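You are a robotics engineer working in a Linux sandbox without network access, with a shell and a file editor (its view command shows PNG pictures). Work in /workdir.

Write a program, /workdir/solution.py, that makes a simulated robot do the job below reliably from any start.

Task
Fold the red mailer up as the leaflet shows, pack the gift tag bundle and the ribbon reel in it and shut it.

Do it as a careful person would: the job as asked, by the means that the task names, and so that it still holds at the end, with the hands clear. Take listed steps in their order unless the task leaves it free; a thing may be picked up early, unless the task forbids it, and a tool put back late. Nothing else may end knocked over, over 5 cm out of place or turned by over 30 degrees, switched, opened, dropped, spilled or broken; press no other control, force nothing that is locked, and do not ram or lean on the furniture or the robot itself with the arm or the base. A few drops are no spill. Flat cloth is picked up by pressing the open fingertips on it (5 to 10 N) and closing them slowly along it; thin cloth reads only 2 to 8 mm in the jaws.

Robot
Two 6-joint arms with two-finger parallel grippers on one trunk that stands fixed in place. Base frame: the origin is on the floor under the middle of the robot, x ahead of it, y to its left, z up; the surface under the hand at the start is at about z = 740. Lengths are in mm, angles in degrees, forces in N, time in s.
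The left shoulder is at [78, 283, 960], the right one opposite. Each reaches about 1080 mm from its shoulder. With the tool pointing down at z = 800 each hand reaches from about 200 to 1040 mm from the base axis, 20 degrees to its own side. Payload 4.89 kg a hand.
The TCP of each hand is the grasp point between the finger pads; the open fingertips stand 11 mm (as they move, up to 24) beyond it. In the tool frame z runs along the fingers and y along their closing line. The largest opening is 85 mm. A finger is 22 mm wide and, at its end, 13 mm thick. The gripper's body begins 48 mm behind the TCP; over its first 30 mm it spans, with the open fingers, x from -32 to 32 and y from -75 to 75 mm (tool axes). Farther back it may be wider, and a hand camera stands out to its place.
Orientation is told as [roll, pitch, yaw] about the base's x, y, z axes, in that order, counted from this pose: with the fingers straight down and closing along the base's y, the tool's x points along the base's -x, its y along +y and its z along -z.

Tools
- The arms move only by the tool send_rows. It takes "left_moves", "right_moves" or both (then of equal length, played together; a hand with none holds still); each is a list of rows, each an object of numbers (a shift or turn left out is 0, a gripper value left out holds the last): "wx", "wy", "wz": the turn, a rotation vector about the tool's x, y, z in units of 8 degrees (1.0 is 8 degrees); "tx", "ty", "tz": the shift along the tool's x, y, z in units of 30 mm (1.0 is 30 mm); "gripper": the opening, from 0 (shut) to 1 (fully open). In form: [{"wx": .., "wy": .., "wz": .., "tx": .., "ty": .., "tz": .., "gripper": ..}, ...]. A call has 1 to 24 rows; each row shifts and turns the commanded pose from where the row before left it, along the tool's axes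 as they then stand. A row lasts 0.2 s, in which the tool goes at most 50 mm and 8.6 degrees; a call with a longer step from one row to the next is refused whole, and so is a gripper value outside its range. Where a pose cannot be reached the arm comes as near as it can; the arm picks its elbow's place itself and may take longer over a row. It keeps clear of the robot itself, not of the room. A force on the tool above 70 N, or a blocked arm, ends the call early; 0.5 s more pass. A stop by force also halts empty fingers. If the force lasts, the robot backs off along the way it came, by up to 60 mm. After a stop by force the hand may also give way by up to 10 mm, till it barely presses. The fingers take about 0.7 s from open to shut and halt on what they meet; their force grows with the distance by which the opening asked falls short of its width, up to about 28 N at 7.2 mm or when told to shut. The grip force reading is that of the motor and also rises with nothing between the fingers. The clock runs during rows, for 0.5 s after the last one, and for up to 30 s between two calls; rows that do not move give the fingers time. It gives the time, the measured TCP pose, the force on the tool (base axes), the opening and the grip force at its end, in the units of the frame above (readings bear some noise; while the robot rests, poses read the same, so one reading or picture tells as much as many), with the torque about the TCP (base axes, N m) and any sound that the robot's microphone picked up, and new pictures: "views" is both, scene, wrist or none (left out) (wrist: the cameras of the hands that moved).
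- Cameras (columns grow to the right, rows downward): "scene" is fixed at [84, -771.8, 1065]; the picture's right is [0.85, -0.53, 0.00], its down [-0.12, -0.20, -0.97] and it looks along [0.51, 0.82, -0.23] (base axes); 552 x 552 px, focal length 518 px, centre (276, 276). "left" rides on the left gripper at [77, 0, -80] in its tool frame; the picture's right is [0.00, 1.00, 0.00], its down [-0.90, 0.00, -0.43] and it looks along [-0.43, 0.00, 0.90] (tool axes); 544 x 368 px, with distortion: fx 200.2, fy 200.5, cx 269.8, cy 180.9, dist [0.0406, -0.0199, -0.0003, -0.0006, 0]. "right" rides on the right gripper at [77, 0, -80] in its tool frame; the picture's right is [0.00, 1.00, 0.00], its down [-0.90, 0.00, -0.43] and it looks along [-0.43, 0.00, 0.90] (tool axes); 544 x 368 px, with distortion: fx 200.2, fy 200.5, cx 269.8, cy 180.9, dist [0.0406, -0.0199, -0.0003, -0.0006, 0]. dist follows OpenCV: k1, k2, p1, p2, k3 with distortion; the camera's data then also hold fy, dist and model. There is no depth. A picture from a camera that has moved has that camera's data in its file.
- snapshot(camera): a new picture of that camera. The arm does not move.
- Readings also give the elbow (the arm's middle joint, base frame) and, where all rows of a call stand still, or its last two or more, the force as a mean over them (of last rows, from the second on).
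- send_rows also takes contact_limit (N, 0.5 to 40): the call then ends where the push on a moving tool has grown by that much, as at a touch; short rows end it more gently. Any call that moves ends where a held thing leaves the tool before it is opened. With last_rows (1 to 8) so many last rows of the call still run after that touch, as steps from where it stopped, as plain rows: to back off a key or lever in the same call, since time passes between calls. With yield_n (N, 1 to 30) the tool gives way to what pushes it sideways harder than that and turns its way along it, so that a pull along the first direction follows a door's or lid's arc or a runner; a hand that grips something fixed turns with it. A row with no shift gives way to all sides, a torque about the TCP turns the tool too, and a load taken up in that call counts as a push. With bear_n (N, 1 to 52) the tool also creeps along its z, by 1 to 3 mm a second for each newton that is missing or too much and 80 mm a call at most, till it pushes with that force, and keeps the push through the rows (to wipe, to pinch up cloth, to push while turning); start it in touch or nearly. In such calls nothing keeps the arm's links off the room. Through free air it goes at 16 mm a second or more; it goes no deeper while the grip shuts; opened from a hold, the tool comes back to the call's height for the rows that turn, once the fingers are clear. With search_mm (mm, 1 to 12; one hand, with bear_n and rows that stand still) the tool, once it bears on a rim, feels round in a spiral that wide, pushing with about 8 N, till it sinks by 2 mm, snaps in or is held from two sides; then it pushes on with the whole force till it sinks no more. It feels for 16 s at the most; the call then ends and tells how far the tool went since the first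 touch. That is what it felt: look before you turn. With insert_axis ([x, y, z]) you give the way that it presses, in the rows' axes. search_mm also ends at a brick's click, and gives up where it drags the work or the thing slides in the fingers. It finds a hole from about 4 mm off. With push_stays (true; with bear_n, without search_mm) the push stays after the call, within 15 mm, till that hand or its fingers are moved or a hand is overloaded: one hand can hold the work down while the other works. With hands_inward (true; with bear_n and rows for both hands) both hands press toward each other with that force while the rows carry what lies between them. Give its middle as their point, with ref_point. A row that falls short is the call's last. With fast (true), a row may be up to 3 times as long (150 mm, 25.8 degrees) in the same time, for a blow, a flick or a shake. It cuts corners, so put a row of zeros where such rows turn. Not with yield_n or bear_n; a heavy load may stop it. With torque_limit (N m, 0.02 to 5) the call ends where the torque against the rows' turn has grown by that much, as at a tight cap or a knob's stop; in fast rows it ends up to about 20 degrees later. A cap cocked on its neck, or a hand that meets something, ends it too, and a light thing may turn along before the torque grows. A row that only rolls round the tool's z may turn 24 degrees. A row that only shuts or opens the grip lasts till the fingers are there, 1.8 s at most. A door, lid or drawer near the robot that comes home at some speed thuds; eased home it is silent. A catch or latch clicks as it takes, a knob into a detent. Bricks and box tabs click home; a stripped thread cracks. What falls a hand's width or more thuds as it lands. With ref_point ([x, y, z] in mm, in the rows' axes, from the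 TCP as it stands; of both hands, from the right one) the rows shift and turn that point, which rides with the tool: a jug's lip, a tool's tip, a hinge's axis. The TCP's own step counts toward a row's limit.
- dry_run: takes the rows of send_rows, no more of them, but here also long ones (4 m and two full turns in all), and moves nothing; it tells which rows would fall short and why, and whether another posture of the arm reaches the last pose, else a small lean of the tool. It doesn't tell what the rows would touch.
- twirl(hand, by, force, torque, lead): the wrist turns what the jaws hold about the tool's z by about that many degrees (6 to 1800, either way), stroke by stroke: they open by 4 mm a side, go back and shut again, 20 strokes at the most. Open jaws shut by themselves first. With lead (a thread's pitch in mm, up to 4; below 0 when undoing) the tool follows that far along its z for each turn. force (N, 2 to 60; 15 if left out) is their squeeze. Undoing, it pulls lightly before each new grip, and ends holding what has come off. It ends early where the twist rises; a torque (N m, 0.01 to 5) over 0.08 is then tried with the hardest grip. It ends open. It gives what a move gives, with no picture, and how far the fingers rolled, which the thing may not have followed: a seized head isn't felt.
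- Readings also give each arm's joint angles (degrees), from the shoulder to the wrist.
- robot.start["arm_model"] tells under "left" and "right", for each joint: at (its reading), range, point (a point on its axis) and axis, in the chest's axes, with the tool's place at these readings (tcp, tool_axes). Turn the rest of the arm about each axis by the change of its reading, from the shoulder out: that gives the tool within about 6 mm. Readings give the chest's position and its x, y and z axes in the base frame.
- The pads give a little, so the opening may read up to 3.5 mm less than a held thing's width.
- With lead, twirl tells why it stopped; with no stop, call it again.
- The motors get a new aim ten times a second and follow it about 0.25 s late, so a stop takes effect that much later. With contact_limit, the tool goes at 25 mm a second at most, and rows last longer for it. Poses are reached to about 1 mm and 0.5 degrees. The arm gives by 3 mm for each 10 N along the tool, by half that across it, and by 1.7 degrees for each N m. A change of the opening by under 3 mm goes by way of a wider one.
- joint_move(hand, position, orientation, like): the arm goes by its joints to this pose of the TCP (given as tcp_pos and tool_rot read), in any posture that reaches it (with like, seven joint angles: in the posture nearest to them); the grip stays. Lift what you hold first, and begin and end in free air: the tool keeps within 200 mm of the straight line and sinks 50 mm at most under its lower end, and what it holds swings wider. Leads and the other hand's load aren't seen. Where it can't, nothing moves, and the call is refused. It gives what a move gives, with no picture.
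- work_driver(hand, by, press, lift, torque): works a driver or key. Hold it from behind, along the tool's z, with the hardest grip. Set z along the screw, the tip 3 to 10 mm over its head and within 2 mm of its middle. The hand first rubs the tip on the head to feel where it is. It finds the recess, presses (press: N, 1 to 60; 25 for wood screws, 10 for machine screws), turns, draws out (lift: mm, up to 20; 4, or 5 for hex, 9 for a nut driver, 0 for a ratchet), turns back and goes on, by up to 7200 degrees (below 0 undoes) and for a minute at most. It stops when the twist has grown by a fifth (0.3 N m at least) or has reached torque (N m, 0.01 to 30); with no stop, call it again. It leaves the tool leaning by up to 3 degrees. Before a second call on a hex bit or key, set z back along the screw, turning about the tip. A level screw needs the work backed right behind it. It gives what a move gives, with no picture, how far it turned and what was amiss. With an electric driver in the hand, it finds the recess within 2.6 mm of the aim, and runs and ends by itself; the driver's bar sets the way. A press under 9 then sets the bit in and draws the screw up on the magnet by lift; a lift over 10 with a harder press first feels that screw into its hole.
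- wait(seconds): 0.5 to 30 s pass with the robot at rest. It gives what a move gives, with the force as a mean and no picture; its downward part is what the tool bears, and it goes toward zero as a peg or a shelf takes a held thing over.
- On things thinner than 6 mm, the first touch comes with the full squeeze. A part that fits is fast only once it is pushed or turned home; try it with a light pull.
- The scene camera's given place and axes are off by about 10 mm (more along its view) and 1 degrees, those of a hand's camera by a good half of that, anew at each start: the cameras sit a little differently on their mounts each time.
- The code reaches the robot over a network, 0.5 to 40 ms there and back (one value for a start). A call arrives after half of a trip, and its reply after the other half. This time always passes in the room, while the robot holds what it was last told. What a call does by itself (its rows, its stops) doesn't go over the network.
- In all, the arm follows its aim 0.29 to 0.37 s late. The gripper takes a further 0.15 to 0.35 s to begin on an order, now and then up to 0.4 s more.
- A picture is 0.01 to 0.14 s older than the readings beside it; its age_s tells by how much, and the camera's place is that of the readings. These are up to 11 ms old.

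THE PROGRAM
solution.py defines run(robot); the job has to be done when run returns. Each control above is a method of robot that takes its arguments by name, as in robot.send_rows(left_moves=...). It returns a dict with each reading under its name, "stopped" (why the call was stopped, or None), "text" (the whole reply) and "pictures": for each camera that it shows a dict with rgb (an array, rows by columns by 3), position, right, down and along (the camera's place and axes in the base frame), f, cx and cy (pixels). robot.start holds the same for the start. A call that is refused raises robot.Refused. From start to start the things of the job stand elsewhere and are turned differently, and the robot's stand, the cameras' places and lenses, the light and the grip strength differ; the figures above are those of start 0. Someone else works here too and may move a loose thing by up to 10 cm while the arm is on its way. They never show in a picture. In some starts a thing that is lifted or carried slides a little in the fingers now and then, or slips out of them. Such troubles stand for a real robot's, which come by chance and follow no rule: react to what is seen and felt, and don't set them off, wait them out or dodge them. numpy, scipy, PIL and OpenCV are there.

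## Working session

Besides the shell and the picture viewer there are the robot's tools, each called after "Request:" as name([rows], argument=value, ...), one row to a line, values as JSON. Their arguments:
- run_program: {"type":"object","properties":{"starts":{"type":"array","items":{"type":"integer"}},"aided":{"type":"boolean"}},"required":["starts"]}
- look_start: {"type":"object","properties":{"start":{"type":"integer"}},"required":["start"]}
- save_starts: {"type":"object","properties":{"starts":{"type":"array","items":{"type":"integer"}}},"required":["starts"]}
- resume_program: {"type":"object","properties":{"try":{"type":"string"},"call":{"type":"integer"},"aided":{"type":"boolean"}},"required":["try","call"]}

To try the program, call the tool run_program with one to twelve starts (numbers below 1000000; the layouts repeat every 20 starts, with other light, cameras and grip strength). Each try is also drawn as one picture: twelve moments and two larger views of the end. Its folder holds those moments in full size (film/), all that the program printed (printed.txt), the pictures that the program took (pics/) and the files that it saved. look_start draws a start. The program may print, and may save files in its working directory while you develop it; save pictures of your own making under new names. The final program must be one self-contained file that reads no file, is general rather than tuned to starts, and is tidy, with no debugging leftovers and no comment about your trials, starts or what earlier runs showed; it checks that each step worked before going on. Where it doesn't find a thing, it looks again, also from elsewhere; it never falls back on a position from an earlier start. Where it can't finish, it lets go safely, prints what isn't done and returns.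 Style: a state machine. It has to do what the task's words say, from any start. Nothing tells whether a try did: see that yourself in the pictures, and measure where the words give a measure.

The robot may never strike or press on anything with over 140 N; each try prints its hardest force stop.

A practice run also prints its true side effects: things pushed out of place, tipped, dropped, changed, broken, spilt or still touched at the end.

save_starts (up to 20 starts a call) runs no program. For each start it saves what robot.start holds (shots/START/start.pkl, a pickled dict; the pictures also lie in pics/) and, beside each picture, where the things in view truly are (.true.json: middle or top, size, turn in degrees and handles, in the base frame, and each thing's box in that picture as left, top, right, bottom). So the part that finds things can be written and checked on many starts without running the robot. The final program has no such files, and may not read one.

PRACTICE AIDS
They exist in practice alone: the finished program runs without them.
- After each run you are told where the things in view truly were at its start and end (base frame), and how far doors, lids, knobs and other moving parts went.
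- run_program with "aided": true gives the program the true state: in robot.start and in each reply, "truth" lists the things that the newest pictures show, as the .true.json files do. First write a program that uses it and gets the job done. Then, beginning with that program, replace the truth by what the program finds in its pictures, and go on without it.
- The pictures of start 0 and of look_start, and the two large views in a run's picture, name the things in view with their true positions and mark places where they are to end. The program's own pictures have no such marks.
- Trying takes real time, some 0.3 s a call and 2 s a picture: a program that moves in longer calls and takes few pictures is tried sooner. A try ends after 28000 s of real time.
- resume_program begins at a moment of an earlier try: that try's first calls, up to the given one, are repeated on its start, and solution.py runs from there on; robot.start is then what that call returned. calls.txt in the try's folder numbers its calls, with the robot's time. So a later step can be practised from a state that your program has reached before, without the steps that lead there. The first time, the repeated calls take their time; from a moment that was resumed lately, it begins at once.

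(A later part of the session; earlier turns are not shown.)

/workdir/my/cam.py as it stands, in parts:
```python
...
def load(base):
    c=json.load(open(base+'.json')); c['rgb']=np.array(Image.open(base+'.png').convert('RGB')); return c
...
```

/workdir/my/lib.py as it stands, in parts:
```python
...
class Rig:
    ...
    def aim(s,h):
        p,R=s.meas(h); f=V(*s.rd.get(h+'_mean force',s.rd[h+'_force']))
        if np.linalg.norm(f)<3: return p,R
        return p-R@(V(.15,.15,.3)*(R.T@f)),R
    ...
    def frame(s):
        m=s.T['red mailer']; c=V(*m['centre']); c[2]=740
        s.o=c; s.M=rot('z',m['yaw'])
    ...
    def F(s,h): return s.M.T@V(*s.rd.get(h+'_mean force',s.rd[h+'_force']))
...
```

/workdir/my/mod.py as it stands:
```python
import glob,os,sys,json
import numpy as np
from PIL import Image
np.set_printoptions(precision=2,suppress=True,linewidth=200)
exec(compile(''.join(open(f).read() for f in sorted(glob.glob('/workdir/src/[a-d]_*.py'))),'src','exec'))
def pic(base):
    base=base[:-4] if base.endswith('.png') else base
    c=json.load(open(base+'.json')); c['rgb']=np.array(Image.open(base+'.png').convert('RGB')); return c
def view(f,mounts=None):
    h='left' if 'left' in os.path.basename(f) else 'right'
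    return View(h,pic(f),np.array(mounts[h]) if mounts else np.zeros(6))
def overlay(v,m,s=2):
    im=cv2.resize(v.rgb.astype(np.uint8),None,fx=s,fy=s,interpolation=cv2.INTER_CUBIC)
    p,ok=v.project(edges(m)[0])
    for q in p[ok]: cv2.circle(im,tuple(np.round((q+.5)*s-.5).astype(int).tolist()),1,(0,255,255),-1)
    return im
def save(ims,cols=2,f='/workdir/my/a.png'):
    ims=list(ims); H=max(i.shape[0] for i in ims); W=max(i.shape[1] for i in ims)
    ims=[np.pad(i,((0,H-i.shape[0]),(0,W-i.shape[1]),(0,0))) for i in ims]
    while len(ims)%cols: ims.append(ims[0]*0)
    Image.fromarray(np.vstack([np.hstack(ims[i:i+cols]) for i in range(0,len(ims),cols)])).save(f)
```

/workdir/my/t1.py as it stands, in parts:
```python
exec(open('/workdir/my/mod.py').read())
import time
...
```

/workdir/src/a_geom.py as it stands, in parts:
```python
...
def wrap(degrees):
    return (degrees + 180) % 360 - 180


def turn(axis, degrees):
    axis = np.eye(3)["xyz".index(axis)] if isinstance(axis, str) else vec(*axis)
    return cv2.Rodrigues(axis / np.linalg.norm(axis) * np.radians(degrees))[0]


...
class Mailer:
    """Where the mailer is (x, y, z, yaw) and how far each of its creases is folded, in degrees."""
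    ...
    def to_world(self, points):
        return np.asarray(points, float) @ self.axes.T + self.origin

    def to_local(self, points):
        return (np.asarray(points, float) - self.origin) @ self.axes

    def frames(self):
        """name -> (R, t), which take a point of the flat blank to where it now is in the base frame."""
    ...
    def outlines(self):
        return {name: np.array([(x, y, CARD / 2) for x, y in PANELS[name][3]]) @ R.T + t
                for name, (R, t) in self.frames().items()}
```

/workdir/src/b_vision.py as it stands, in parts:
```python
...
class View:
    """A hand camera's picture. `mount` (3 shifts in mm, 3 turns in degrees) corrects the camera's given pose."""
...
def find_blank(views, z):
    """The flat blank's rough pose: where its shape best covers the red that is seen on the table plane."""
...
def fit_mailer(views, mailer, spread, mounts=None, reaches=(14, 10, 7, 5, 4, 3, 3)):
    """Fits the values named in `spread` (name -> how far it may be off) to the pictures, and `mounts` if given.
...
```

```bash
cd /workdir; cat > src/c_rig.py <<'E'


# ------------------------------------------------------------------------------------------------ moving
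Pose = namedtuple("Pose", "position axes opening")
DOWN = np.diag([-1.0, 1, -1])
WIDEST = 85.0
GIVE = vec(0.15, 0.15, 0.3)  # mm for each newton, along the tool's axes
PAD_X, PAD_Y = 11.0, 6.5  # half the width of a pad, and its thickness


class Trouble(Exception):
    """A step did not work."""


def tip_length(opening):
    """How far the fingertips stand beyond the TCP."""
    return float(np.interp(opening, [0, 20, 42.5, 60, 75, 85], [24.3, 24.3, 22.5, 19.3, 15, 11]))


def hand_pose(frame, point, camera=-90, lean=0, toward=0, opening=0, offset=(0, 0)):
    """The pose with the fingertips at `point` of `frame`.

    The hand's camera stands out along the heading `camera`; then the hand leans by `lean` to the heading `toward`.
    `offset` (tool x, y) picks a point of the tips' plane other than its middle."""
    axes = frame.axes @ turn((-sin(toward), cos(toward), 0), lean) @ turn("z", camera + 180) @ DOWN
    return Pose(frame.to_world(point) - axes @ vec(*offset, tip_length(opening)), axes, opening)


def shifted(pose, shift, opening=None):
    return Pose(pose.position + shift, pose.axes, pose.opening if opening is None else opening)


def raised(pose, height, opening=None):
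    return shifted(pose, vec(0, 0, height), opening)


def tip_of(pose):
    return pose.position + pose.axes[:, 2] * tip_length(pose.opening)


class Arms:
    """Both arms. Turns paths of poses into the rows that the robot takes, and keeps track of what was ordered."""

    def __init__(self, robot):
        self.robot, self.reading = robot, robot.start
        self.aim = {}
        for hand in HANDS:
            self.aim[hand] = self.pose(hand)._replace(opening=min(WIDEST, max(0.0, self.opening(hand))))

    def opening(self, hand):
        return self.reading[f"{hand}_opening"]

    def force(self, hand):
        return vec(*self.reading.get(f"{hand}_mean force", self.reading[f"{hand}_force"]))

    def pose(self, hand):
        axes = Rotation.from_euler("xyz", self.reading[f"{hand}_tool_rot"], degrees=True).as_matrix() @ DOWN
        return Pose(vec(*self.reading[f"{hand}_tcp_pos"]), axes, self.opening(hand))

    def tip(self, hand):
        return tip_of(self.pose(hand))

    def sync(self, hand):
        """Takes the order that the hand follows from where it is and how far its load bends it."""
        position, axes, _ = self.pose(hand)
        force = self.force(hand)
        if np.linalg.norm(force) > 3:
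            position = position - axes @ (GIVE * (force @ axes))
        self.aim[hand] = Pose(position, axes, self.aim[hand].opening)

    def move(self, paths, step=45, spin=8, hold=0, **options):
        """Leads each hand of `paths` (hand -> poses) through its poses; returns why it was stopped, if it was."""
        paths = {hand: [path] if isinstance(path, Pose) else list(path) for hand, path in paths.items()}
        poses = {hand: [self.aim[hand]] for hand in paths}
        for i in range(max(map(len, paths.values()))):
            legs = {hand: (poses[hand][-1], path[min(i, len(path) - 1)]) for hand, path in paths.items()}
            turns = {hand: Rotation.from_matrix(a.axes.T @ b.axes).as_rotvec() for hand, (a, b) in legs.items()}
            count = max(max(np.linalg.norm(b.position - a.position) / step,
                            np.degrees(np.linalg.norm(turns[hand])) / spin, 1) for hand, (a, b) in legs.items())
            for share in np.linspace(0, 1, int(np.ceil(count - 1e-6)) + 1)[1:]:
                for hand, (a, b) in legs.items():
                    poses[hand].append(Pose(a.position + share * (b.position - a.position),
                                            a.axes @ cv2.Rodrigues(share * turns[hand])[0], b.opening))
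        rows = {hand: [self.row(a, b) for a, b in zip(path, path[1:] + path[-1:] * hold)] +
                [{"tx": 0.0}] * max(hold - 1, 0) for hand, path in poses.items()}
        total = len(next(iter(rows.values())))
        for first in range(0, total, 24):
            self.reading = self.robot.send_rows(**{f"{hand}_moves": rows[hand][first:first + 24] for hand in rows},
                                                **options)
            for hand, path in poses.items():
                self.aim[hand] = path[min(first + 24, len(path) - 1)]
                if self.reading["stopped"] or "bear_n" in options:
                    self.sync(hand)
            if self.reading["stopped"]:
                break
        return self.reading["stopped"]

    @staticmethod
    def row(a, b):
        shift = (b.position - a.position) @ a.axes / 30
        spin = Rotation.from_matrix(a.axes.T @ b.axes).as_rotvec(degrees=True) / 8
        row = {key: round(float(value), 6) for key, value in zip(("tx", "ty", "tz", "wx", "wy", "wz"), (*shift, *spin))}
        if b.opening != a.opening:
            row["gripper"] = float(np.clip(b.opening / WIDEST, 0, 1))
        return row

    def go(self, paths, **options):
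        """A move that nothing should stop."""
        stopped = self.move(paths, **options)
        if stopped:
            raise Trouble(f"the arm was stopped: {stopped}")

    def feel(self, hand, shift, limit=2.5, step=1.2):
        """Creeps by `shift` and tells whether the hand touched something on the way."""
        return bool(self.move({hand: shifted(self.aim[hand], shift)}, step=step, contact_limit=limit))

    def press(self, hand, force):
        """Presses straight down with `force` and keeps doing so."""
        axis = [float(a) for a in vec(0, 0, -1) @ self.aim[hand].axes]
        self.go({hand: self.aim[hand]}, hold=3, bear_n=force, push_stays=True, insert_axis=axis)

    def grip(self, hand, opening):
        self.go({hand: self.aim[hand]._replace(opening=opening)})

    def wait(self, seconds):
        self.reading = self.robot.wait(seconds=seconds)

    def picture(self, hand):
        return self.robot.snapshot(camera=hand)["pictures"][hand]
E
cat > my/check.py <<'E'
exec(open('/workdir/my/mod.py').read())
import pickle
AM=pickle.load(open('/workdir/shots/17/start.pkl','rb'))['arm_model']
J=[0,1,3,4,5,6]
def fk(h,q):
    m=AM[h]; R,t=np.eye(3),np.zeros(3); out=[]
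    for k,j in enumerate(J):
        p=np.array(m['point'][j])+[0,0,960]; F=turn(m['axis'][j],q[k]-m['at'][j]+1e-12)
        R,t=R@F,t+R@(p-F@p); out.append((R,t))
    return R@(np.array(m['tcp'])+[0,0,960])+t,R@np.array(m['tool_axes']),out
def ik(h,pose,q=None):
    q=np.array([AM[h]['at'][j] for j in J]) if q is None else q.copy()
    for i in range(60):
        p,R,fr=fk(h,q); e=np.r_[pose.position-p,Rotation.from_matrix(pose.axes@R.T).as_rotvec()*300]
        if np.linalg.norm(e)<.2: break
        Jm=np.zeros((6,6))
        for k,j in enumerate(J):
            a=fr[k][0]@np.array(AM[h]['axis'][j]); o=fr[k][0]@(np.array(AM[h]['point'][j])+[0,0,960])+fr[k][1]
            Jm[:,k]=np.r_[np.cross(a,p-o),a*300]
        d=np.degrees(Jm.T@np.linalg.solve(Jm@Jm.T+100*np.eye(6),e)); q+=d*min(1,12/np.abs(d).max())
    return q,np.linalg.norm(e)
def margin(h,q): 
    r=np.array([AM[h]['range'][j] for j in J]); return np.minimum(q-r[:,0],r[:,1]-q).min()
def capsules(h,q):
    fr=fk(h,q)[2]; P=np.array(AM[h]['point'])+[0,0,960]; s=1 if h=='left' else -1; Y=vec(0,s,0)
    C=[('upper',1,P[1],P[3]-131*Y,56),('elbow',1,P[3]-170*Y,P[3],56),('fore',2,P[3],P[4],45),('w1',3,P[4]+15*Y,P[5]+30*Y,42),('w2',4,P[5]-vec(18,0,0),P[5]+vec(60,0,0),42),('w3',4,P[6]+vec(0,0,118),P[6]+vec(0,0,20),42)]
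    return [(n,fr[k][0]@a+fr[k][1],fr[k][0]@b+fr[k][1],r) for n,k,a,b,r in C]
def boxes(o):
    h=o/2; tz=tip_length(o); B=[]
    for s in(1,-1):
        B+=[('pad',(-11,11),(s*h,s*(h+6.5)),(tz-37.5,tz)),('back',(-7.5,7.5),(s*(h+6.5),s*(h+12.5)),(tz-39,tz-5.5)),
            ('lobe',(-13.5,13.5),(s*(h+5),s*(h+30)),(tz-55,tz-39)),('knuckle',(-19.5,19.5),(s*(h*.8+3),s*(h+18)),(tz-62,tz-42)),
            ('link',(-13.5,13.5),(s*58,s*75),(-93,-30))]
    B+=[('palm',(-20,20),(-40,40),(-60,-44)),('body',(-32,32),(-60,60),(-90,-55)),('cyl',(-38,38),(-38,38),(-150,-85)),('box',(-50,-30),(-20,20),(-115,-70)),('cam',(65,98),(-18,18),(-112,-73))]
    return [(n,np.array([sorted(x),sorted(y),sorted(z)])) for n,x,y,z in B]
def box_pts(b,d=6):
    g=[np.linspace(a,c,max(2,int((c-a)/d)+1)) for a,c in b]; return np.stack(np.meshgrid(*g),-1).reshape(-1,3)
def box_dist(P,b):
    q=np.abs(P-b.mean(1))-(b[:,1]-b[:,0])/2
    return np.linalg.norm(np.maximum(q,0),axis=-1)+np.minimum(q.max(-1),0)
PP={}
for n,(_,_,_,o) in PANELS.items():
    o=np.array(o,np.float32); lo,hi=o.min(0),o.max(0)
    G=[(x,y) for x in np.arange(lo[0],hi[0],2.5) for y in np.arange(lo[1],hi[1],2.5) if cv2.pointPolygonTest(o,(float(x),float(y)),False)>0]
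    G+=[tuple(p) for a,b in zip(o,np.roll(o,-1,0)) for p in np.linspace(a,b,int(np.linalg.norm(b-a)/1.5)+2)]
    PP[n]=np.c_[np.array(G),np.full(len(G),.8)]
def ab(n): return n if ' ' not in n else n[0].upper()+n[n.index(' '):].replace(' ','_')
def near(pose,m,lim=6):
    out={}; B=boxes(pose.opening)
    for n,(R,t) in m.frames().items():
        P=(PP[n]@R.T+t-pose.position)@pose.axes
        if np.linalg.norm(P,axis=1).min()>175: continue
        for k,b in B:
            d=box_dist(P,b).min()-.8
            if d<lim: out[k+':'+ab(n)]=min(d,out.get(k+':'+ab(n),99))
    for k,b in B:
        d=(box_pts(b,1e3)@pose.axes.T+pose.position)[:,2].min()-m['z']
        if d<lim: out[k+':table']=min(d,out.get(k+':table',99))
    return out
def cloud(h,pose,q):
    P=[np.c_[box_pts(b,12)@pose.axes.T+pose.position,np.zeros(len(box_pts(b,12)))] for k,b in boxes(pose.opening)]; N=sum([[k]*len(p) for (k,b),p in zip(boxes(pose.opening),P)],[])
    for n,a,b,r in capsules(h,q): P.append(np.c_[np.linspace(a,b,10),np.full(10,r)]); N+=[n]*10
    return np.vstack(P),N
from scipy.spatial.distance import cdist
def arm_gap(c1,c2):
    D=cdist(c1[0][:,:3],c2[0][:,:3])-c1[0][:,3:]-c2[0][:,3]; i,j=np.unravel_index(D.argmin(),D.shape); return D[i,j],c1[1][i]+'/'+c2[1][j]
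def leaf_gap(c,foot):
    P=c[0]; dx=P[:,0]-foot; dz=P[:,2]-740; t=np.clip(dx*.589+dz*.808,0,328); d=np.hypot(dx-t*.589,dz-t*.808)*np.where((dx*.808-dz*.589>0)&(t<328),-1,1)-P[:,3]; return d.min(),c[1][d.argmin()]
Q={}
def report(tag,m,lim=5,foot=290,**poses):
    o=f'{tag}:'; C={}
    for h,p in poses.items():
        q,e=ik(h,p,Q.get(h)); Q[h]=q; C[h]=cloud(h,p,q); n=near(p,m,lim)
        o+=f' [{h[0].upper()} '+' '.join(f'{k}={v:.0f}' for k,v in sorted(n.items(),key=lambda a:a[1])[:6])
        if e>1 or margin(h,q)<12 or min(abs(q[4]),180-abs(q[4]))<25: o+=f' IK e{e:.0f} q{np.round(q).astype(int).tolist()}'
        g=leaf_gap(C[h],m['x']+foot); low=(C[h][0][:,2]-C[h][0][:,3])[-60:].min()-740
        if g[0]<30: o+=f' leaf:{g[1]}={g[0]:.0f}'
        if low<70: o+=f' armlow={low:.0f}'
        o+=']'
    if len(C)==2:
        g=arm_gap(*C.values())
        if g[0]<45: o+=f' ARMS {g[1]}={g[0]:.0f}'
    print(o)
def draw(m,poses,dirs=((-90,0),(0,0),(-90,90)),s=1.3,c=(0,20,70),size=520):
    ims=[]
    for az,el in dirs:
        n=m.axes@vec(cos(az)*cos(el),sin(az)*cos(el),sin(el)); r=m.axes@vec(-sin(az),cos(az),0); u=np.cross(n,r); o=m.to_world(c); F=[]
        for k,P in m.outlines().items(): F.append((P,(225,90,80)))
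        for h,p in poses.items():
            for k,b in boxes(p.opening):
                P=box_pts(b,1e3)@p.axes.T+p.position
                for f in((0,1,3,2),(4,5,7,6),(0,1,5,4),(2,3,7,6),(0,2,6,4),(1,3,7,5)): F.append((P[list(f)],(120,140,200) if h=='left' else (120,190,140)))
        im=np.full((size,size,3),255,np.uint8)
        for P,col in sorted(F,key=lambda f:(f[0]@n).mean()):
            q=np.round(np.c_[(P-o)@r,-(P-o)@u]*s+size/2).astype(np.int32); ov=im.copy(); cv2.fillPoly(ov,[q],col); im=cv2.addWeighted(ov,.55,im,.45,0); cv2.polylines(im,[q],True,(0,0,0),1)
        ims.append(im)
    return ims
def A(m,**k):
    ch={}
    for n,v in k.items():
        n=n.replace('_',' ')
        if n in PANELS: ch[n]=v
        elif n[:2] in('L ','R '): ch[('left ' if n[0]=='L' else 'right ')+n[2:]]=v
        else: ch.update({f'{h} {n}':v for h in HANDS})
    return m.but(ch)
E
cat > my/t2.py <<'E'
exec(open('/workdir/my/check.py').read())
hp=hand_pose
print('front wall, all yaws')
for x,y,yaw in((680,227,-99),(554,-49,-155),(585,80,-175),(514,-97,-88),(631,94,0),(459,-51,-72),(420,60,-35),(547,45,152),(485,-163,-96),(718,35,-174)):
    m=Mailer(x,y,740,yaw); w='left' if sin(yaw-90)>0 else 'right'; Q.clear()
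    s=np.sign(SIDE[w]*-sin(yaw)) or 1
    H=hp(m,(-s*10,85,1.6),camera=90-90*-s if False else wrap(-90-yaw+ -90+0),lean=20,toward=90)
    for a,p in((0,(s*25,-119,0)),(140,(s*25,-29,27))):
        report(f'{yaw} {w} {a}',A(m,front=a),lim=0,foot=2000,**{w:hp(m,p),OTHER[w]:H})
E
python3 my/t2.py
```

```text
front wall, all yaws
-99 left 0: [L pad:front=-1] [R pad:back=-3 pad:table=-2 IK e69 q[30, 88, -4, 71, 77, 29]]
-99 left 140: [L pad:front=-1] [R pad:back=-3 pad:table=-2 IK e69 q[30, 88, -4, 71, 77, 29]] ARMS box/cam=14
-155 left 0: [L pad:front=-1] [R pad:back=-2 pad:table=-2]
-155 left 140: [L pad:front=-1] [R pad:back=-2 pad:table=-2] ARMS box/link=28
-175 left 0: [L pad:front=-1] [R pad:back=-2 pad:table=-1]
-175 left 140: [L pad:front=-1] [R pad:back=-2 pad:table=-1] ARMS box/link=28
-88 right 0: [R pad:front=-1] [L pad:back=-3 pad:table=-2]
-88 right 140: [R pad:front=-1] [L pad:back=-3 pad:table=-2] ARMS box/cam=7
0 right 0: [R pad:front=-1] [L pad:back=-1 pad:table=-1]
0 right 140: [R pad:front=-1] [L pad:back=-1 pad:table=-1] ARMS box/link=26
-72 right 0: [R pad:front=-1] [L pad:back=-3 pad:table=-3]
-72 right 140: [R pad:front=-1] [L pad:back=-3 pad:table=-3] ARMS cyl/cam=22
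-35 right 0: [R pad:front=-1] [L pad:back=-3 pad:table=-2]
-35 right 140: [R pad:front=-1] [L pad:back=-3 pad:table=-2] ARMS box/link=32
152 left 0: [L pad:front=-1] [R pad:back=-2 pad:table=-2]
152 left 140: [L pad:front=-1] [R pad:back=-2 pad:table=-2] ARMS box/link=29
-96 left 0: [L pad:front=-1] [R pad:back=-3 pad:table=-2]
-96 left 140: [L pad:front=-1] [R pad:back=-3 pad:table=-2] ARMS box/cam=10
-174 left 0: [L pad:front=-1] [R pad:back=-2 pad:table=-1]
-174 left 140: [L pad:front=-1] [R pad:back=-2 pad:table=-1] ARMS box/link=27
```

```bash
cd /workdir; cat > my/layouts.py <<'E'
LAY=[(680,227,-99),(554,-49,-155),(540,-125,-148),(682,-59,-132),(585,80,-175),(514,-97,-88),(631,94,0),(718,35,-174),(459,-51,-72),(620,6,-116),(511,-78,-152),(485,-163,-96),(420,60,-35),(589,-81,-153),(536,14,-55),(592,114,-73),(563,-152,-59),(630,-1,-81),(515,26,-136),(547,45,152)]
E
cat > my/t2.py <<'E'
exec(open('/workdir/my/check.py').read()); exec(open('/workdir/my/layouts.py').read())
import itertools
hp=hand_pose
def gcloud(p): return np.vstack([box_pts(b,10)@p.axes.T+p.position for k,b in boxes(p.opening)])
m=Mailer(600,0,740,-90); Wk=[gcloud(hp(m,p)) for p in((-20,-62,30),(-20,-27,25))]
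good=[]
for a,b,l,t in itertools.product((0,20,40),(40,70,100),(20,30),(20,45,70)):
    for k in(0,90,-90):
        H=hp(m,(a,b,3),camera=t+k,lean=l,toward=t); g=min(cdist(gcloud(H),w).min() for w in Wk)
        if g<25: continue
        n=[v for ang in(90,120,143) for kk,v in near(H,A(m,front=ang),8).items() if not kk.startswith(('pad','back'))]
        if n: continue
        good.append((a,b,l,t,k,round(g)))
print(len(good),good)
def ev(cfg,lay):
    a,b,l,t,k,_=cfg; m=Mailer(lay[0],lay[1],740,lay[2]); w='left' if sin(lay[2]-90)>0 else 'right'; h=OTHER[w]
    s=np.sign(m.to_local(vec(60,-420*SIDE[h],740))[0])
    mir=lambda x:x if s>0 else 180-x
    H=hp(m,(s*a,b,3),camera=mir(t+k),lean=l,toward=mir(t)); q,e=ik(h,H)
    if e>1 or margin(h,q)<8: return -100
    ch=cloud(h,H,q); g=99
    for p in((-s*20,-119,0),(-s*20,-27,25)):
        P=hp(m,p); q,e=ik(w,P)
        if e>1 or margin(w,q)<8: return -200
        g=min(g,arm_gap(ch,cloud(w,P,q))[0])
    return round(g)
for c in good:
    if c[0]+c[1]/4<=50 and c[2]==30:
        print(c,[ev(c,LAY[i]) for i in(0,3,6,7,11,12,15,16,17,19)])
E
time python3 my/t2.py
```

```text
78 [(0, 70, 20, 70, 0, 32), (0, 70, 30, 45, 0, 37), (0, 70, 30, 70, 0, 49), (0, 100, 20, 20, 0, 32), (0, 100, 20, 20, 90, 40), (0, 100, 20, 45, 0, 53), (0, 100, 20, 45, 90, 38), (0, 100, 20, 45, -90, 38), (0, 100, 20, 70, 0, 59), (0, 100, 20, 70, 90, 35), (0, 100, 20, 70, -90, 35), (0, 100, 30, 20, 0, 43), (0, 100, 30, 20, 90, 46), (0, 100, 30, 20, -90, 30), (0, 100, 30, 45, 0, 64), (0, 100, 30, 45, 90, 50), (0, 100, 30, 45, -90, 50), (0, 100, 30, 70, 0, 77), (0, 100, 30, 70, 90, 48), (0, 100, 30, 70, -90, 48), (20, 40, 30, 70, 0, 29), (20, 70, 20, 45, 0, 33), (20, 70, 20, 70, 0, 38), (20, 70, 30, 20, 90, 27), (20, 70, 30, 20, -90, 27), (20, 70, 30, 45, 0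, 47), (20, 70, 30, 70, 0, 56), (20, 70, 30, 70, 90, 27), (20, 70, 30, 70, -90, 27), (20, 100, 20, 20, 0, 39), (20, 100, 20, 20, 90, 40), (20, 100, 20, 20, -90, 30), (20, 100, 20, 45, 0, 57), (20, 100, 20, 45, 90, 40), (20, 100, 20, 45, -90, 40), (20, 100, 20, 70, 0, 65), (20, 100, 20, 70, 90, 40), (20, 100, 20, 70, -90, 40), (20, 100, 30, 20, 0, 47), (20, 100, 30, 20, 90, 50), (20, 100, 30, 20, -90, 44), (20, 100, 30, 45, 0, 70), (20, 100, 30, 45, 90, 50), (20, 100, 30, 45, -90, 50), (20, 100, 30, 70, 0, 84), (20, 100, 30, 70, 90, 52), (20, 100, 30, 70, -90, 52), (40, 40, 30, 45, 0, 29), (40, 40, 30, 70, 0, 37), (40, 70, 20, 45, 0, 41), (40, 70, 20, 70, 0, 44), (40, 70, 30, 20, 0, 35), (40, 70, 30, 20, 90, 31), (40, 70, 30, 20, -90, 31), (40, 70, 30, 45, 0, 56), (40, 70, 30, 45, 90, 33), (40, 70, 30, 45, -90, 33), (40, 70, 30, 70, 0, 62), (40, 70, 30, 70, 90, 30), (40, 70, 30, 70, -90, 30), (40, 100, 20, 20, 0, 45), (40, 100, 20, 20, 90, 48), (40, 100, 20, 20, -90, 43), (40, 100, 20, 45, 0, 67), (40, 100, 20, 45, 90, 45), (40, 100, 20, 45, -90, 45), (40, 100, 20, 70, 0, 72), (40, 100, 20, 70, 90, 46), (40, 100, 20, 70, -90, 46), (40, 100, 30, 20, 0, 56), (40, 100, 30, 20, 90, 59), (40, 100, 30, 20, -90, 59), (40, 100, 30, 45, 0, 81), (40, 100, 30, 45, 90, 56), (40, 100, 30, 45, -90, 56), (40, 100, 30, 70, 0, 90), (40, 100, 30, 70, 90, 57), (40, 100, 30, 70, -90, 57)]
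(0, 70, 30, 45, 0, 37) [-100, 37, 37, 37, 37, 37, 37, 37, 37, 37]
(0, 70, 30, 70, 0, 49) [-100, 49, 49, 49, 49, 49, 49, 49, 49, 49]
(0, 100, 30, 20, 0, 43) [43, 43, 43, 43, 43, 43, 43, 43, 43, 43]
(0, 100, 30, 20, 90, 46) [-100, 46, 46, 46, 46, 46, -100, 46, -100, 46]
(0, 100, 30, 20, -90, 30) [30, 30, 30, 30, 30, 30, 30, 30, 30, 30]
(0, 100, 30, 45, 0, 64) [-100, 64, 64, 64, 64, 64, 64, 64, 64, 64]
(0, 100, 30, 45, 90, 50) [-100, -100, 50, 50, 50, 50, 50, -100, 50, 50]
(0, 100, 30, 45, -90, 50) [-100, 50, 50, 50, 50, 50, 50, 50, 50, 50]
(0, 100, 30, 70, 0, 77) [-100, 77, 77, 77, 77, 77, 77, 77, 77, 77]
(0, 100, 30, 70, 90, 48) [-100, 48, 48, 48, 48, 48, 48, 48, 48, 48]
(0, 100, 30, 70, -90, 48) [-100, 48, 48, 48, 48, 48, 48, 48, 48, 48]
(20, 40, 30, 70, 0, 29) [-100, 29, 29, 29, 29, 29, 29, 29, 29, 29]
(20, 70, 30, 20, 90, 27) [-100, 28, 28, 28, 28, 28, -100, 28, -100, 28]
(20, 70, 30, 20, -90, 27) [28, 28, 28, 28, 28, 28, 28, 28, 28, 28]
(20, 70, 30, 45, 0, 47) [47, 47, 47, 47, 47, 47, 47, 47, 47, 47]
(20, 70, 30, 70, 0, 56) [-100, 56, 56, 56, 56, 56, 56, 56, 56, 56]
(20, 70, 30, 70, 90, 27) [-100, 28, 28, 28, 28, -100, 28, 28, 28, 28]
(20, 70, 30, 70, -90, 27) [-100, 28, 28, 28, 28, 28, 28, 28, 28, 28]
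(20, 100, 30, 20, 0, 47) [47, 47, 47, 47, 47, 47, 47, 47, 47, 47]
(20, 100, 30, 20, 90, 50) [-100, 50, 50, 50, 50, 50, -100, 50, -100, 50]
(20, 100, 30, 20, -90, 44) [44, 44, 44, 44, 44, 44, 44, 44, 44, 44]
(20, 100, 30, 45, 0, 70) [-100, 70, 70, 70, 70, 70, 70, 70, 70, 70]
(20, 100, 30, 45, 90, 50) [-100, -100, 50, 50, 50, -100, 50, -100, 50, 50]
(20, 100, 30, 45, -90, 50) [-100, 50, 50, 50, 50, 50, 50, 50, 50, 50]
(20, 100, 30, 70, 0, 84) [-100, 84, 84, 84, 84, 84, 84, 84, 84, 84]
(20, 100, 30, 70, 90, 52) [-100, 52, 52, 52, 52, 52, 52, 52, 52, 52]
(20, 100, 30, 70, -90, 52) [-100, 52, 52, 52, 52, 52, 52, 52, 52, 52]
(40, 40, 30, 45, 0, 29) [29, 29, 29, 29, 29, 29, 29, 29, 29, 29]
(40, 40, 30, 70, 0, 37) [-100, 37, 37, 37, 37, 37, 37, 37, 37, 37]
real	1m8.351s
user	1m3.719s
sys	0m0.252s
```

```bash
cd /workdir; cat > src/d_job.py <<'E'


# ------------------------------------------------------------------------------------------------ the job
TABLE_Z = 740.0
FACING = -90  # the mailer's yaw with its front wall toward the robot


def bench(x, y):
    """A frame on the table with the axes of a mailer that faces the robot."""
    return Mailer(x, y, TABLE_Z, FACING)


class Job:
    def __init__(self, robot):
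        self.arms = Arms(robot)
        self.mounts = {hand: np.zeros(6) for hand in HANDS}
        self.mailer = None

    def look(self, poses):
        """Moves the hands of `poses` and takes a picture with each."""
        self.arms.go(poses, hold=2)
        return [View(hand, self.arms.picture(hand), self.mounts[hand]) for hand in poses]

    def survey(self):
        frame = bench(570, 0)
        views = self.look({hand: hand_pose(frame, (190 * s, 0, 330), lean=8, toward=90, opening=WIDEST)
                           for hand, s in SIDE.items()})
        self.mailer = find_blank(views, TABLE_Z)
        frame = bench(*self.mailer.to_world((0, 50, 0))[:2])
        for x, y, camera, lean in ((125, -10, -90, 10), (110, -20, -10, 0)):
            views += self.look({hand: hand_pose(frame, (x * s, y, 160), 90 - s * (90 - camera), lean, 90, WIDEST)
                                for hand, s in SIDE.items()})
        self.mailer, count = fit_mailer(views, self.mailer, {"x": 20, "y": 20, "yaw": 5}, self.mounts,
                                        (20, 14, 10, 7, 5, 4, 3, 3))
        print(self.mailer.origin, self.mailer["yaw"], count, self.mounts)


def run(robot):
    np.set_printoptions(precision=1, suppress=True)
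    Job(robot).survey()
E
cat src/[a-d]_*.py > solution.py
```

```text
(no output)
```

Request:
run_program(starts=[20,21,22,23,24,25,26,27,28,29])

```text
start 20: the program ran to its end; ended at 12 s after 9 calls; force stops 0; side effects: none; picture: runs/012_start20/film.png
truly, at the start (base frame, mm): red mailer middle [680.0, 227.0, 742.0], turned -99.0 degrees; gift tag bundle middle [520.0, 401.0, 748.0], turned 109.0 degrees; red mailer inside top [684.0, 227.0, 743.0], turned -99.0 degrees; ribbon reel middle [642.0, -355.0, 749.0], turned 62.0 degrees; red mailer left front ear middle [618.0, 338.0, 742.0], turned to -0.0 degrees (shut 90.0, open 0.0); red mailer left inner wall middle [706.0, 396.0, 742.0], turned to -0.0 degrees (shut 90.0, open 0.0); red mailer left wall top middle [701.0, 366.0, 742.0], turned to -0.0 degrees (shut 90.0, open 0.0); red mailer left outer wall middle [697.0, 335.0, 742.0], turned to -0.0 degrees (shut 90.0, open 0.0); red mailer front wall middle [602.0, 239.0, 741.0], turned to 0.0 degrees (shut 90.0, open 0.0); red mailer right inner wall middle [654.0, 59.0, 742.0], turned to -0.0 degrees (shut 90.0, open 0.0); red mailer left back ear middle [772.0, 315.0, 743.0], turned to 0.0 degrees (shut 90.0, open 0.0); red mailer right wall top middle [659.0, 89.0, 742.0], turned to -0.0 degrees (shut 90.0, open 0.0); red mailer back wall middle [759.0, 215.0, 742.0], turned to 0.1 degrees (shut 90.0, open 0.0); red mailer right outer wall middle [663.0, 119.0, 742.0], turned to -0.0 degrees (shut 90.0, open 0.0); red mailer right front ear middle [588.0, 140.0, 741.0], turned to 0.1 degrees (shut 90.0, open 0.0); red mailer right back ear middle [742.0, 116.0, 742.0], turned to -0.0 degrees (shut 90.0, open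 0.0)
truly, at the end (base frame, mm): red mailer middle [680.0, 227.0, 742.0], turned -99.0 degrees; gift tag bundle middle [520.0, 401.0, 748.0], turned 109.0 degrees; red mailer inside top [684.0, 227.0, 743.0], turned -99.0 degrees; ribbon reel middle [642.0, -355.0, 749.0], turned 62.0 degrees; red mailer left outer wall middle [697.0, 335.0, 742.0], turned to -0.0 degrees (shut 90.0, open 0.0); red mailer right back ear middle [742.0, 116.0, 742.0], turned to -0.0 degrees (shut 90.0, open 0.0); red mailer left wall top middle [701.0, 366.0, 742.0], turned to -0.0 degrees (shut 90.0, open 0.0); red mailer right outer wall middle [663.0, 119.0, 742.0], turned to -0.0 degrees (shut 90.0, open 0.0); red mailer left inner wall middle [706.0, 396.0, 742.0], turned to -0.0 degrees (shut 90.0, open 0.0); red mailer left back ear middle [772.0, 315.0, 743.0], turned to 0.0 degrees (shut 90.0, open 0.0); red mailer right wall top middle [659.0, 89.0, 742.0], turned to -0.0 degrees (shut 90.0, open 0.0); red mailer right inner wall middle [654.0, 59.0, 742.0], turned to -0.0 degrees (shut 90.0, open 0.0); red mailer left front ear middle [618.0, 338.0, 742.0], turned to -0.0 degrees (shut 90.0, open 0.0); red mailer right lid wing middle [823.0, 111.0, 743.0], turned to -0.0 degrees (shut 90.0, open 0.0); red mailer back wall middle [759.0, 215.0, 742.0], turned to 0.1 degrees (shut 90.0, open 0.0); red mailer right front ear middle [588.0, 140.0, 741.0], turned to 0.1 degrees (shut 90.0, open 0.0)
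truly, parts that move: red mailer left front ear turns from 90 (shut) to 0 (open) degrees: -0 at the start, -0 to -0 on the way, -0 at the end; red mailer left inner wall turns from 90 (shut) to 0 (open) degrees: -0 at the start, -0 to -0 on the way, -0 at the end; red mailer left wall top turns from 90 (shut) to 0 (open) degrees: -0 at the start, -0 to -0 on the way, -0 at the end; red mailer left outer wall turns from 90 (shut) to 0 (open) degrees: -0 at the start, -0 to -0 on the way, -0 at the end; red mailer front wall turns from 90 (shut) to 0 (open) degrees: 0 at the start, 0 to 0 on the way, 0 at the end; red mailer right inner wall turns from 90 (shut) to 0 (open) degrees: -0 at the start, -0 to -0 on the way, -0 at the end; red mailer left back ear turns from 90 (shut) to 0 (open) degrees: 0 at the start, 0 to 0 on the way, 0 at the end; red mailer right wall top turns from 90 (shut) to 0 (open) degrees: -0 at the start, -0 to -0 on the way, -0 at the end
[680.1 226.9 740. ] -98.93749095164475 1608 {'left': array([-0.4, -3. , 11.5,  0.1, -0.8, -0.2]), 'right': array([  3. ,   5.4, -13.1,   0.2,   0.2,   0.4])}

start 21: the program ran to its end; ended at 10 s after 9 calls; force stops 0; side effects: none; picture: runs/012_start21/film.png
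truly, at the start (base frame, mm): red mailer middle [554.0, -49.0, 741.0], turned -155.0 degrees; gift tag bundle middle [646.0, 222.0, 748.0], turned -140.0 degrees; red mailer inside top [556.0, -52.0, 742.0], turned -155.0 degrees; ribbon reel middle [445.0, -247.0, 749.0], turned -36.0 degrees; red mailer right lid wing middle [536.0, -232.0, 741.0], turned to 0.0 degrees (shut 90.0, open 0.0); red mailer right back ear middle [496.0, -161.0, 741.0], turned to 0.0 degrees (shut 90.0, open 0.0); red mailer lid middle [621.0, -192.0, 741.0], turned to -0.0 degrees (shut 90.0, open 0.0); red mailer back wall middle [588.0, -121.0, 741.0], turned to -0.0 degrees (shut 90.0, open 0.0); red mailer left front ear middle [613.0, 64.0, 741.0], turned to -0.0 degrees (shut 90.0, open 0.0); red mailer right outer wall middle [455.0, -94.0, 741.0], turned to -0.0 degrees (shut 90.0, open 0.0); red mailer right wall top middle [427.0, -107.0, 741.0], turned to -0.0 degrees (shut 90.0, open 0.0); red mailer tuck flap middle [652.0, -260.0, 741.0], turned to -0.0 degrees (shut 90.0, open 0.0); red mailer right inner wall middle [400.0, -120.0, 741.0], turned to -0.0 degrees (shut 90.0, open 0.0); red mailer left inner wall middle [709.0, 23.0, 741.0], turned to -0.0 degrees (shut 90.0, open 0.0); red mailer left wall top middle [682.0, 10.0, 741.0], turned to -0.0 degrees (shut 90.0, open 0.0); mailer leaflet middle [868.0, 30.0, 873.0], turned -75.0 degrees
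truly, at the end (base frame, mm): red mailer middle [554.0, -49.0, 741.0], turned -155.0 degrees; gift tag bundle middle [646.0, 222.0, 748.0], turned -140.0 degrees; red mailer inside top [556.0, -52.0, 742.0], turned -155.0 degrees; ribbon reel middle [445.0, -247.0, 749.0], turned -36.0 degrees; red mailer front wall middle [521.0, 23.0, 741.0], turned to 0.0 degrees (shut 90.0, open 0.0); red mailer right lid wing middle [536.0, -232.0, 741.0], turned to 0.0 degrees (shut 90.0, open 0.0); red mailer right back ear middle [496.0, -161.0, 741.0], turned to 0.0 degrees (shut 90.0, open 0.0); red mailer lid middle [621.0, -192.0, 741.0], turned to -0.0 degrees (shut 90.0, open 0.0); red mailer left front ear middle [613.0, 64.0, 741.0], turned to -0.0 degrees (shut 90.0, open 0.0); red mailer back wall middle [588.0, -121.0, 741.0], turned to -0.0 degrees (shut 90.0, open 0.0); red mailer left outer wall middle [654.0, -3.0, 741.0], turned to -0.0 degrees (shut 90.0, open 0.0); red mailer tuck flap middle [652.0, -260.0, 741.0], turned to -0.0 degrees (shut 90.0, open 0.0); red mailer right front ear middle [430.0, -20.0, 741.0], turned to -0.0 degrees (shut 90.0, open 0.0); red mailer left wall top middle [682.0, 10.0, 741.0], turned to -0.0 degrees (shut 90.0, open 0.0); red mailer right outer wall middle [455.0, -94.0, 741.0], turned to -0.0 degrees (shut 90.0, open 0.0); red mailer right wall top middle [427.0, -107.0, 741.0], turned to -0.0 degrees (shut 90.0, open 0.0)
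truly, parts that move: red mailer right lid wing turns from 90 (shut) to 0 (open) degrees: 0 at the start, 0 to 0 on the way, 0 at the end; red mailer right back ear turns from 90 (shut) to 0 (open) degrees: 0 at the start, 0 to 0 on the way, 0 at the end; red mailer lid turns from 90 (shut) to 0 (open) degrees: -0 at the start, -0 to -0 on the way, -0 at the end; red mailer back wall turns from 90 (shut) to 0 (open) degrees: -0 at the start, -0 to -0 on the way, -0 at the end; red mailer left front ear turns from 90 (shut) to 0 (open) degrees: -0 at the start, -0 to -0 on the way, -0 at the end; red mailer right outer wall turns from 90 (shut) to 0 (open) degrees: -0 at the start, -0 to -0 on the way, -0 at the end; red mailer right wall top turns from 90 (shut) to 0 (open) degrees: -0 at the start, -0 to -0 on the way, -0 at the end; red mailer tuck flap turns from 90 (shut) to 0 (open) degrees: -0 at the start, -0 to -0 on the way, -0 at the end
[554.6 -48.3 740. ] -155.39798100424488 1800 {'left': array([-4. ,  1.1, 12.8, -0.4,  0.1, -0. ]), 'right': array([-0.7,  0.4,  9.5, -0.4, -0.5, -0.1])}

start 22: the program ran to its end; ended at 12 s after 9 calls; force stops 0; side effects: none; picture: runs/012_start22/film.png
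truly, at the start (base frame, mm): red mailer middle [540.0, -125.0, 741.0], turned -148.0 degrees; gift tag bundle middle [591.0, 203.0, 748.0], turned 147.0 degrees; red mailer inside top [542.0, -129.0, 742.0], turned -148.0 degrees; ribbon reel middle [465.0, -332.0, 749.0], turned 82.0 degrees; red mailer tuck flap middle [663.0, -323.0, 741.0], turned to -0.0 degrees (shut 90.0, open 0.0); red mailer right lid wing middle [545.0, -310.0, 741.0], turned to 0.0 degrees (shut 90.0, open 0.0); red mailer lid middle [624.0, -259.0, 741.0], turned to -0.0 degrees (shut 90.0, open 0.0); red mailer left front ear middle [584.0, -6.0, 741.0], turned to -0.0 degrees (shut 90.0, open 0.0); red mailer right back ear middle [496.0, -245.0, 741.0], turned to 0.0 degrees (shut 90.0, open 0.0); red mailer left lid wing middle [704.0, -211.0, 741.0], turned to 0.0 degrees (shut 90.0, open 0.0); red mailer back wall middle [582.0, -193.0, 741.0], turned to -0.0 degrees (shut 90.0, open 0.0); red mailer front wall middle [498.0, -58.0, 741.0], turned to 0.0 degrees (shut 90.0, open 0.0); red mailer left back ear middle [667.0, -138.0, 741.0], turned to 0.0 degrees (shut 90.0, open 0.0); red mailer left wall top middle [659.0, -51.0, 741.0], turned to -0.0 degrees (shut 90.0, open 0.0); red mailer left inner wall middle [685.0, -35.0, 741.0], turned to -0.0 degrees (shut 90.0, open 0.0); red mailer left outer wall middle [633.0, -67.0, 741.0], turned to -0.0 degrees (shut 90.0, open 0.0)
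truly, at the end (base frame, mm): red mailer middle [540.0, -125.0, 741.0], turned -148.0 degrees; gift tag bundle middle [591.0, 203.0, 748.0], turned 147.0 degrees; red mailer inside top [542.0, -129.0, 742.0], turned -148.0 degrees; ribbon reel middle [465.0, -332.0, 749.0], turned 82.0 degrees; red mailer right lid wing middle [545.0, -310.0, 741.0], turned to 0.0 degrees (shut 90.0, open 0.0); red mailer front wall middle [498.0, -58.0, 741.0], turned to 0.0 degrees (shut 90.0, open 0.0); red mailer right back ear middle [496.0, -245.0, 741.0], turned to 0.0 degrees (shut 90.0, open 0.0); red mailer left front ear middle [584.0, -6.0, 741.0], turned to -0.0 degrees (shut 90.0, open 0.0); red mailer lid middle [624.0, -259.0, 741.0], turned to -0.0 degrees (shut 90.0, open 0.0); red mailer back wall middle [582.0, -193.0, 741.0], turned to -0.0 degrees (shut 90.0, open 0.0); red mailer left outer wall middle [633.0, -67.0, 741.0], turned to -0.0 degrees (shut 90.0, open 0.0); red mailer left wall top middle [659.0, -51.0, 741.0], turned to -0.0 degrees (shut 90.0, open 0.0); red mailer right outer wall middle [447.0, -183.0, 741.0], turned to -0.0 degrees (shut 90.0, open 0.0); red mailer tuck flap middle [663.0, -323.0, 741.0], turned to -0.0 degrees (shut 90.0, open 0.0); red mailer right front ear middle [413.0, -113.0, 741.0], turned to -0.0 degrees (shut 90.0, open 0.0); red mailer right wall top middle [421.0, -200.0, 741.0], turned to -0.0 degrees (shut 90.0, open 0.0)
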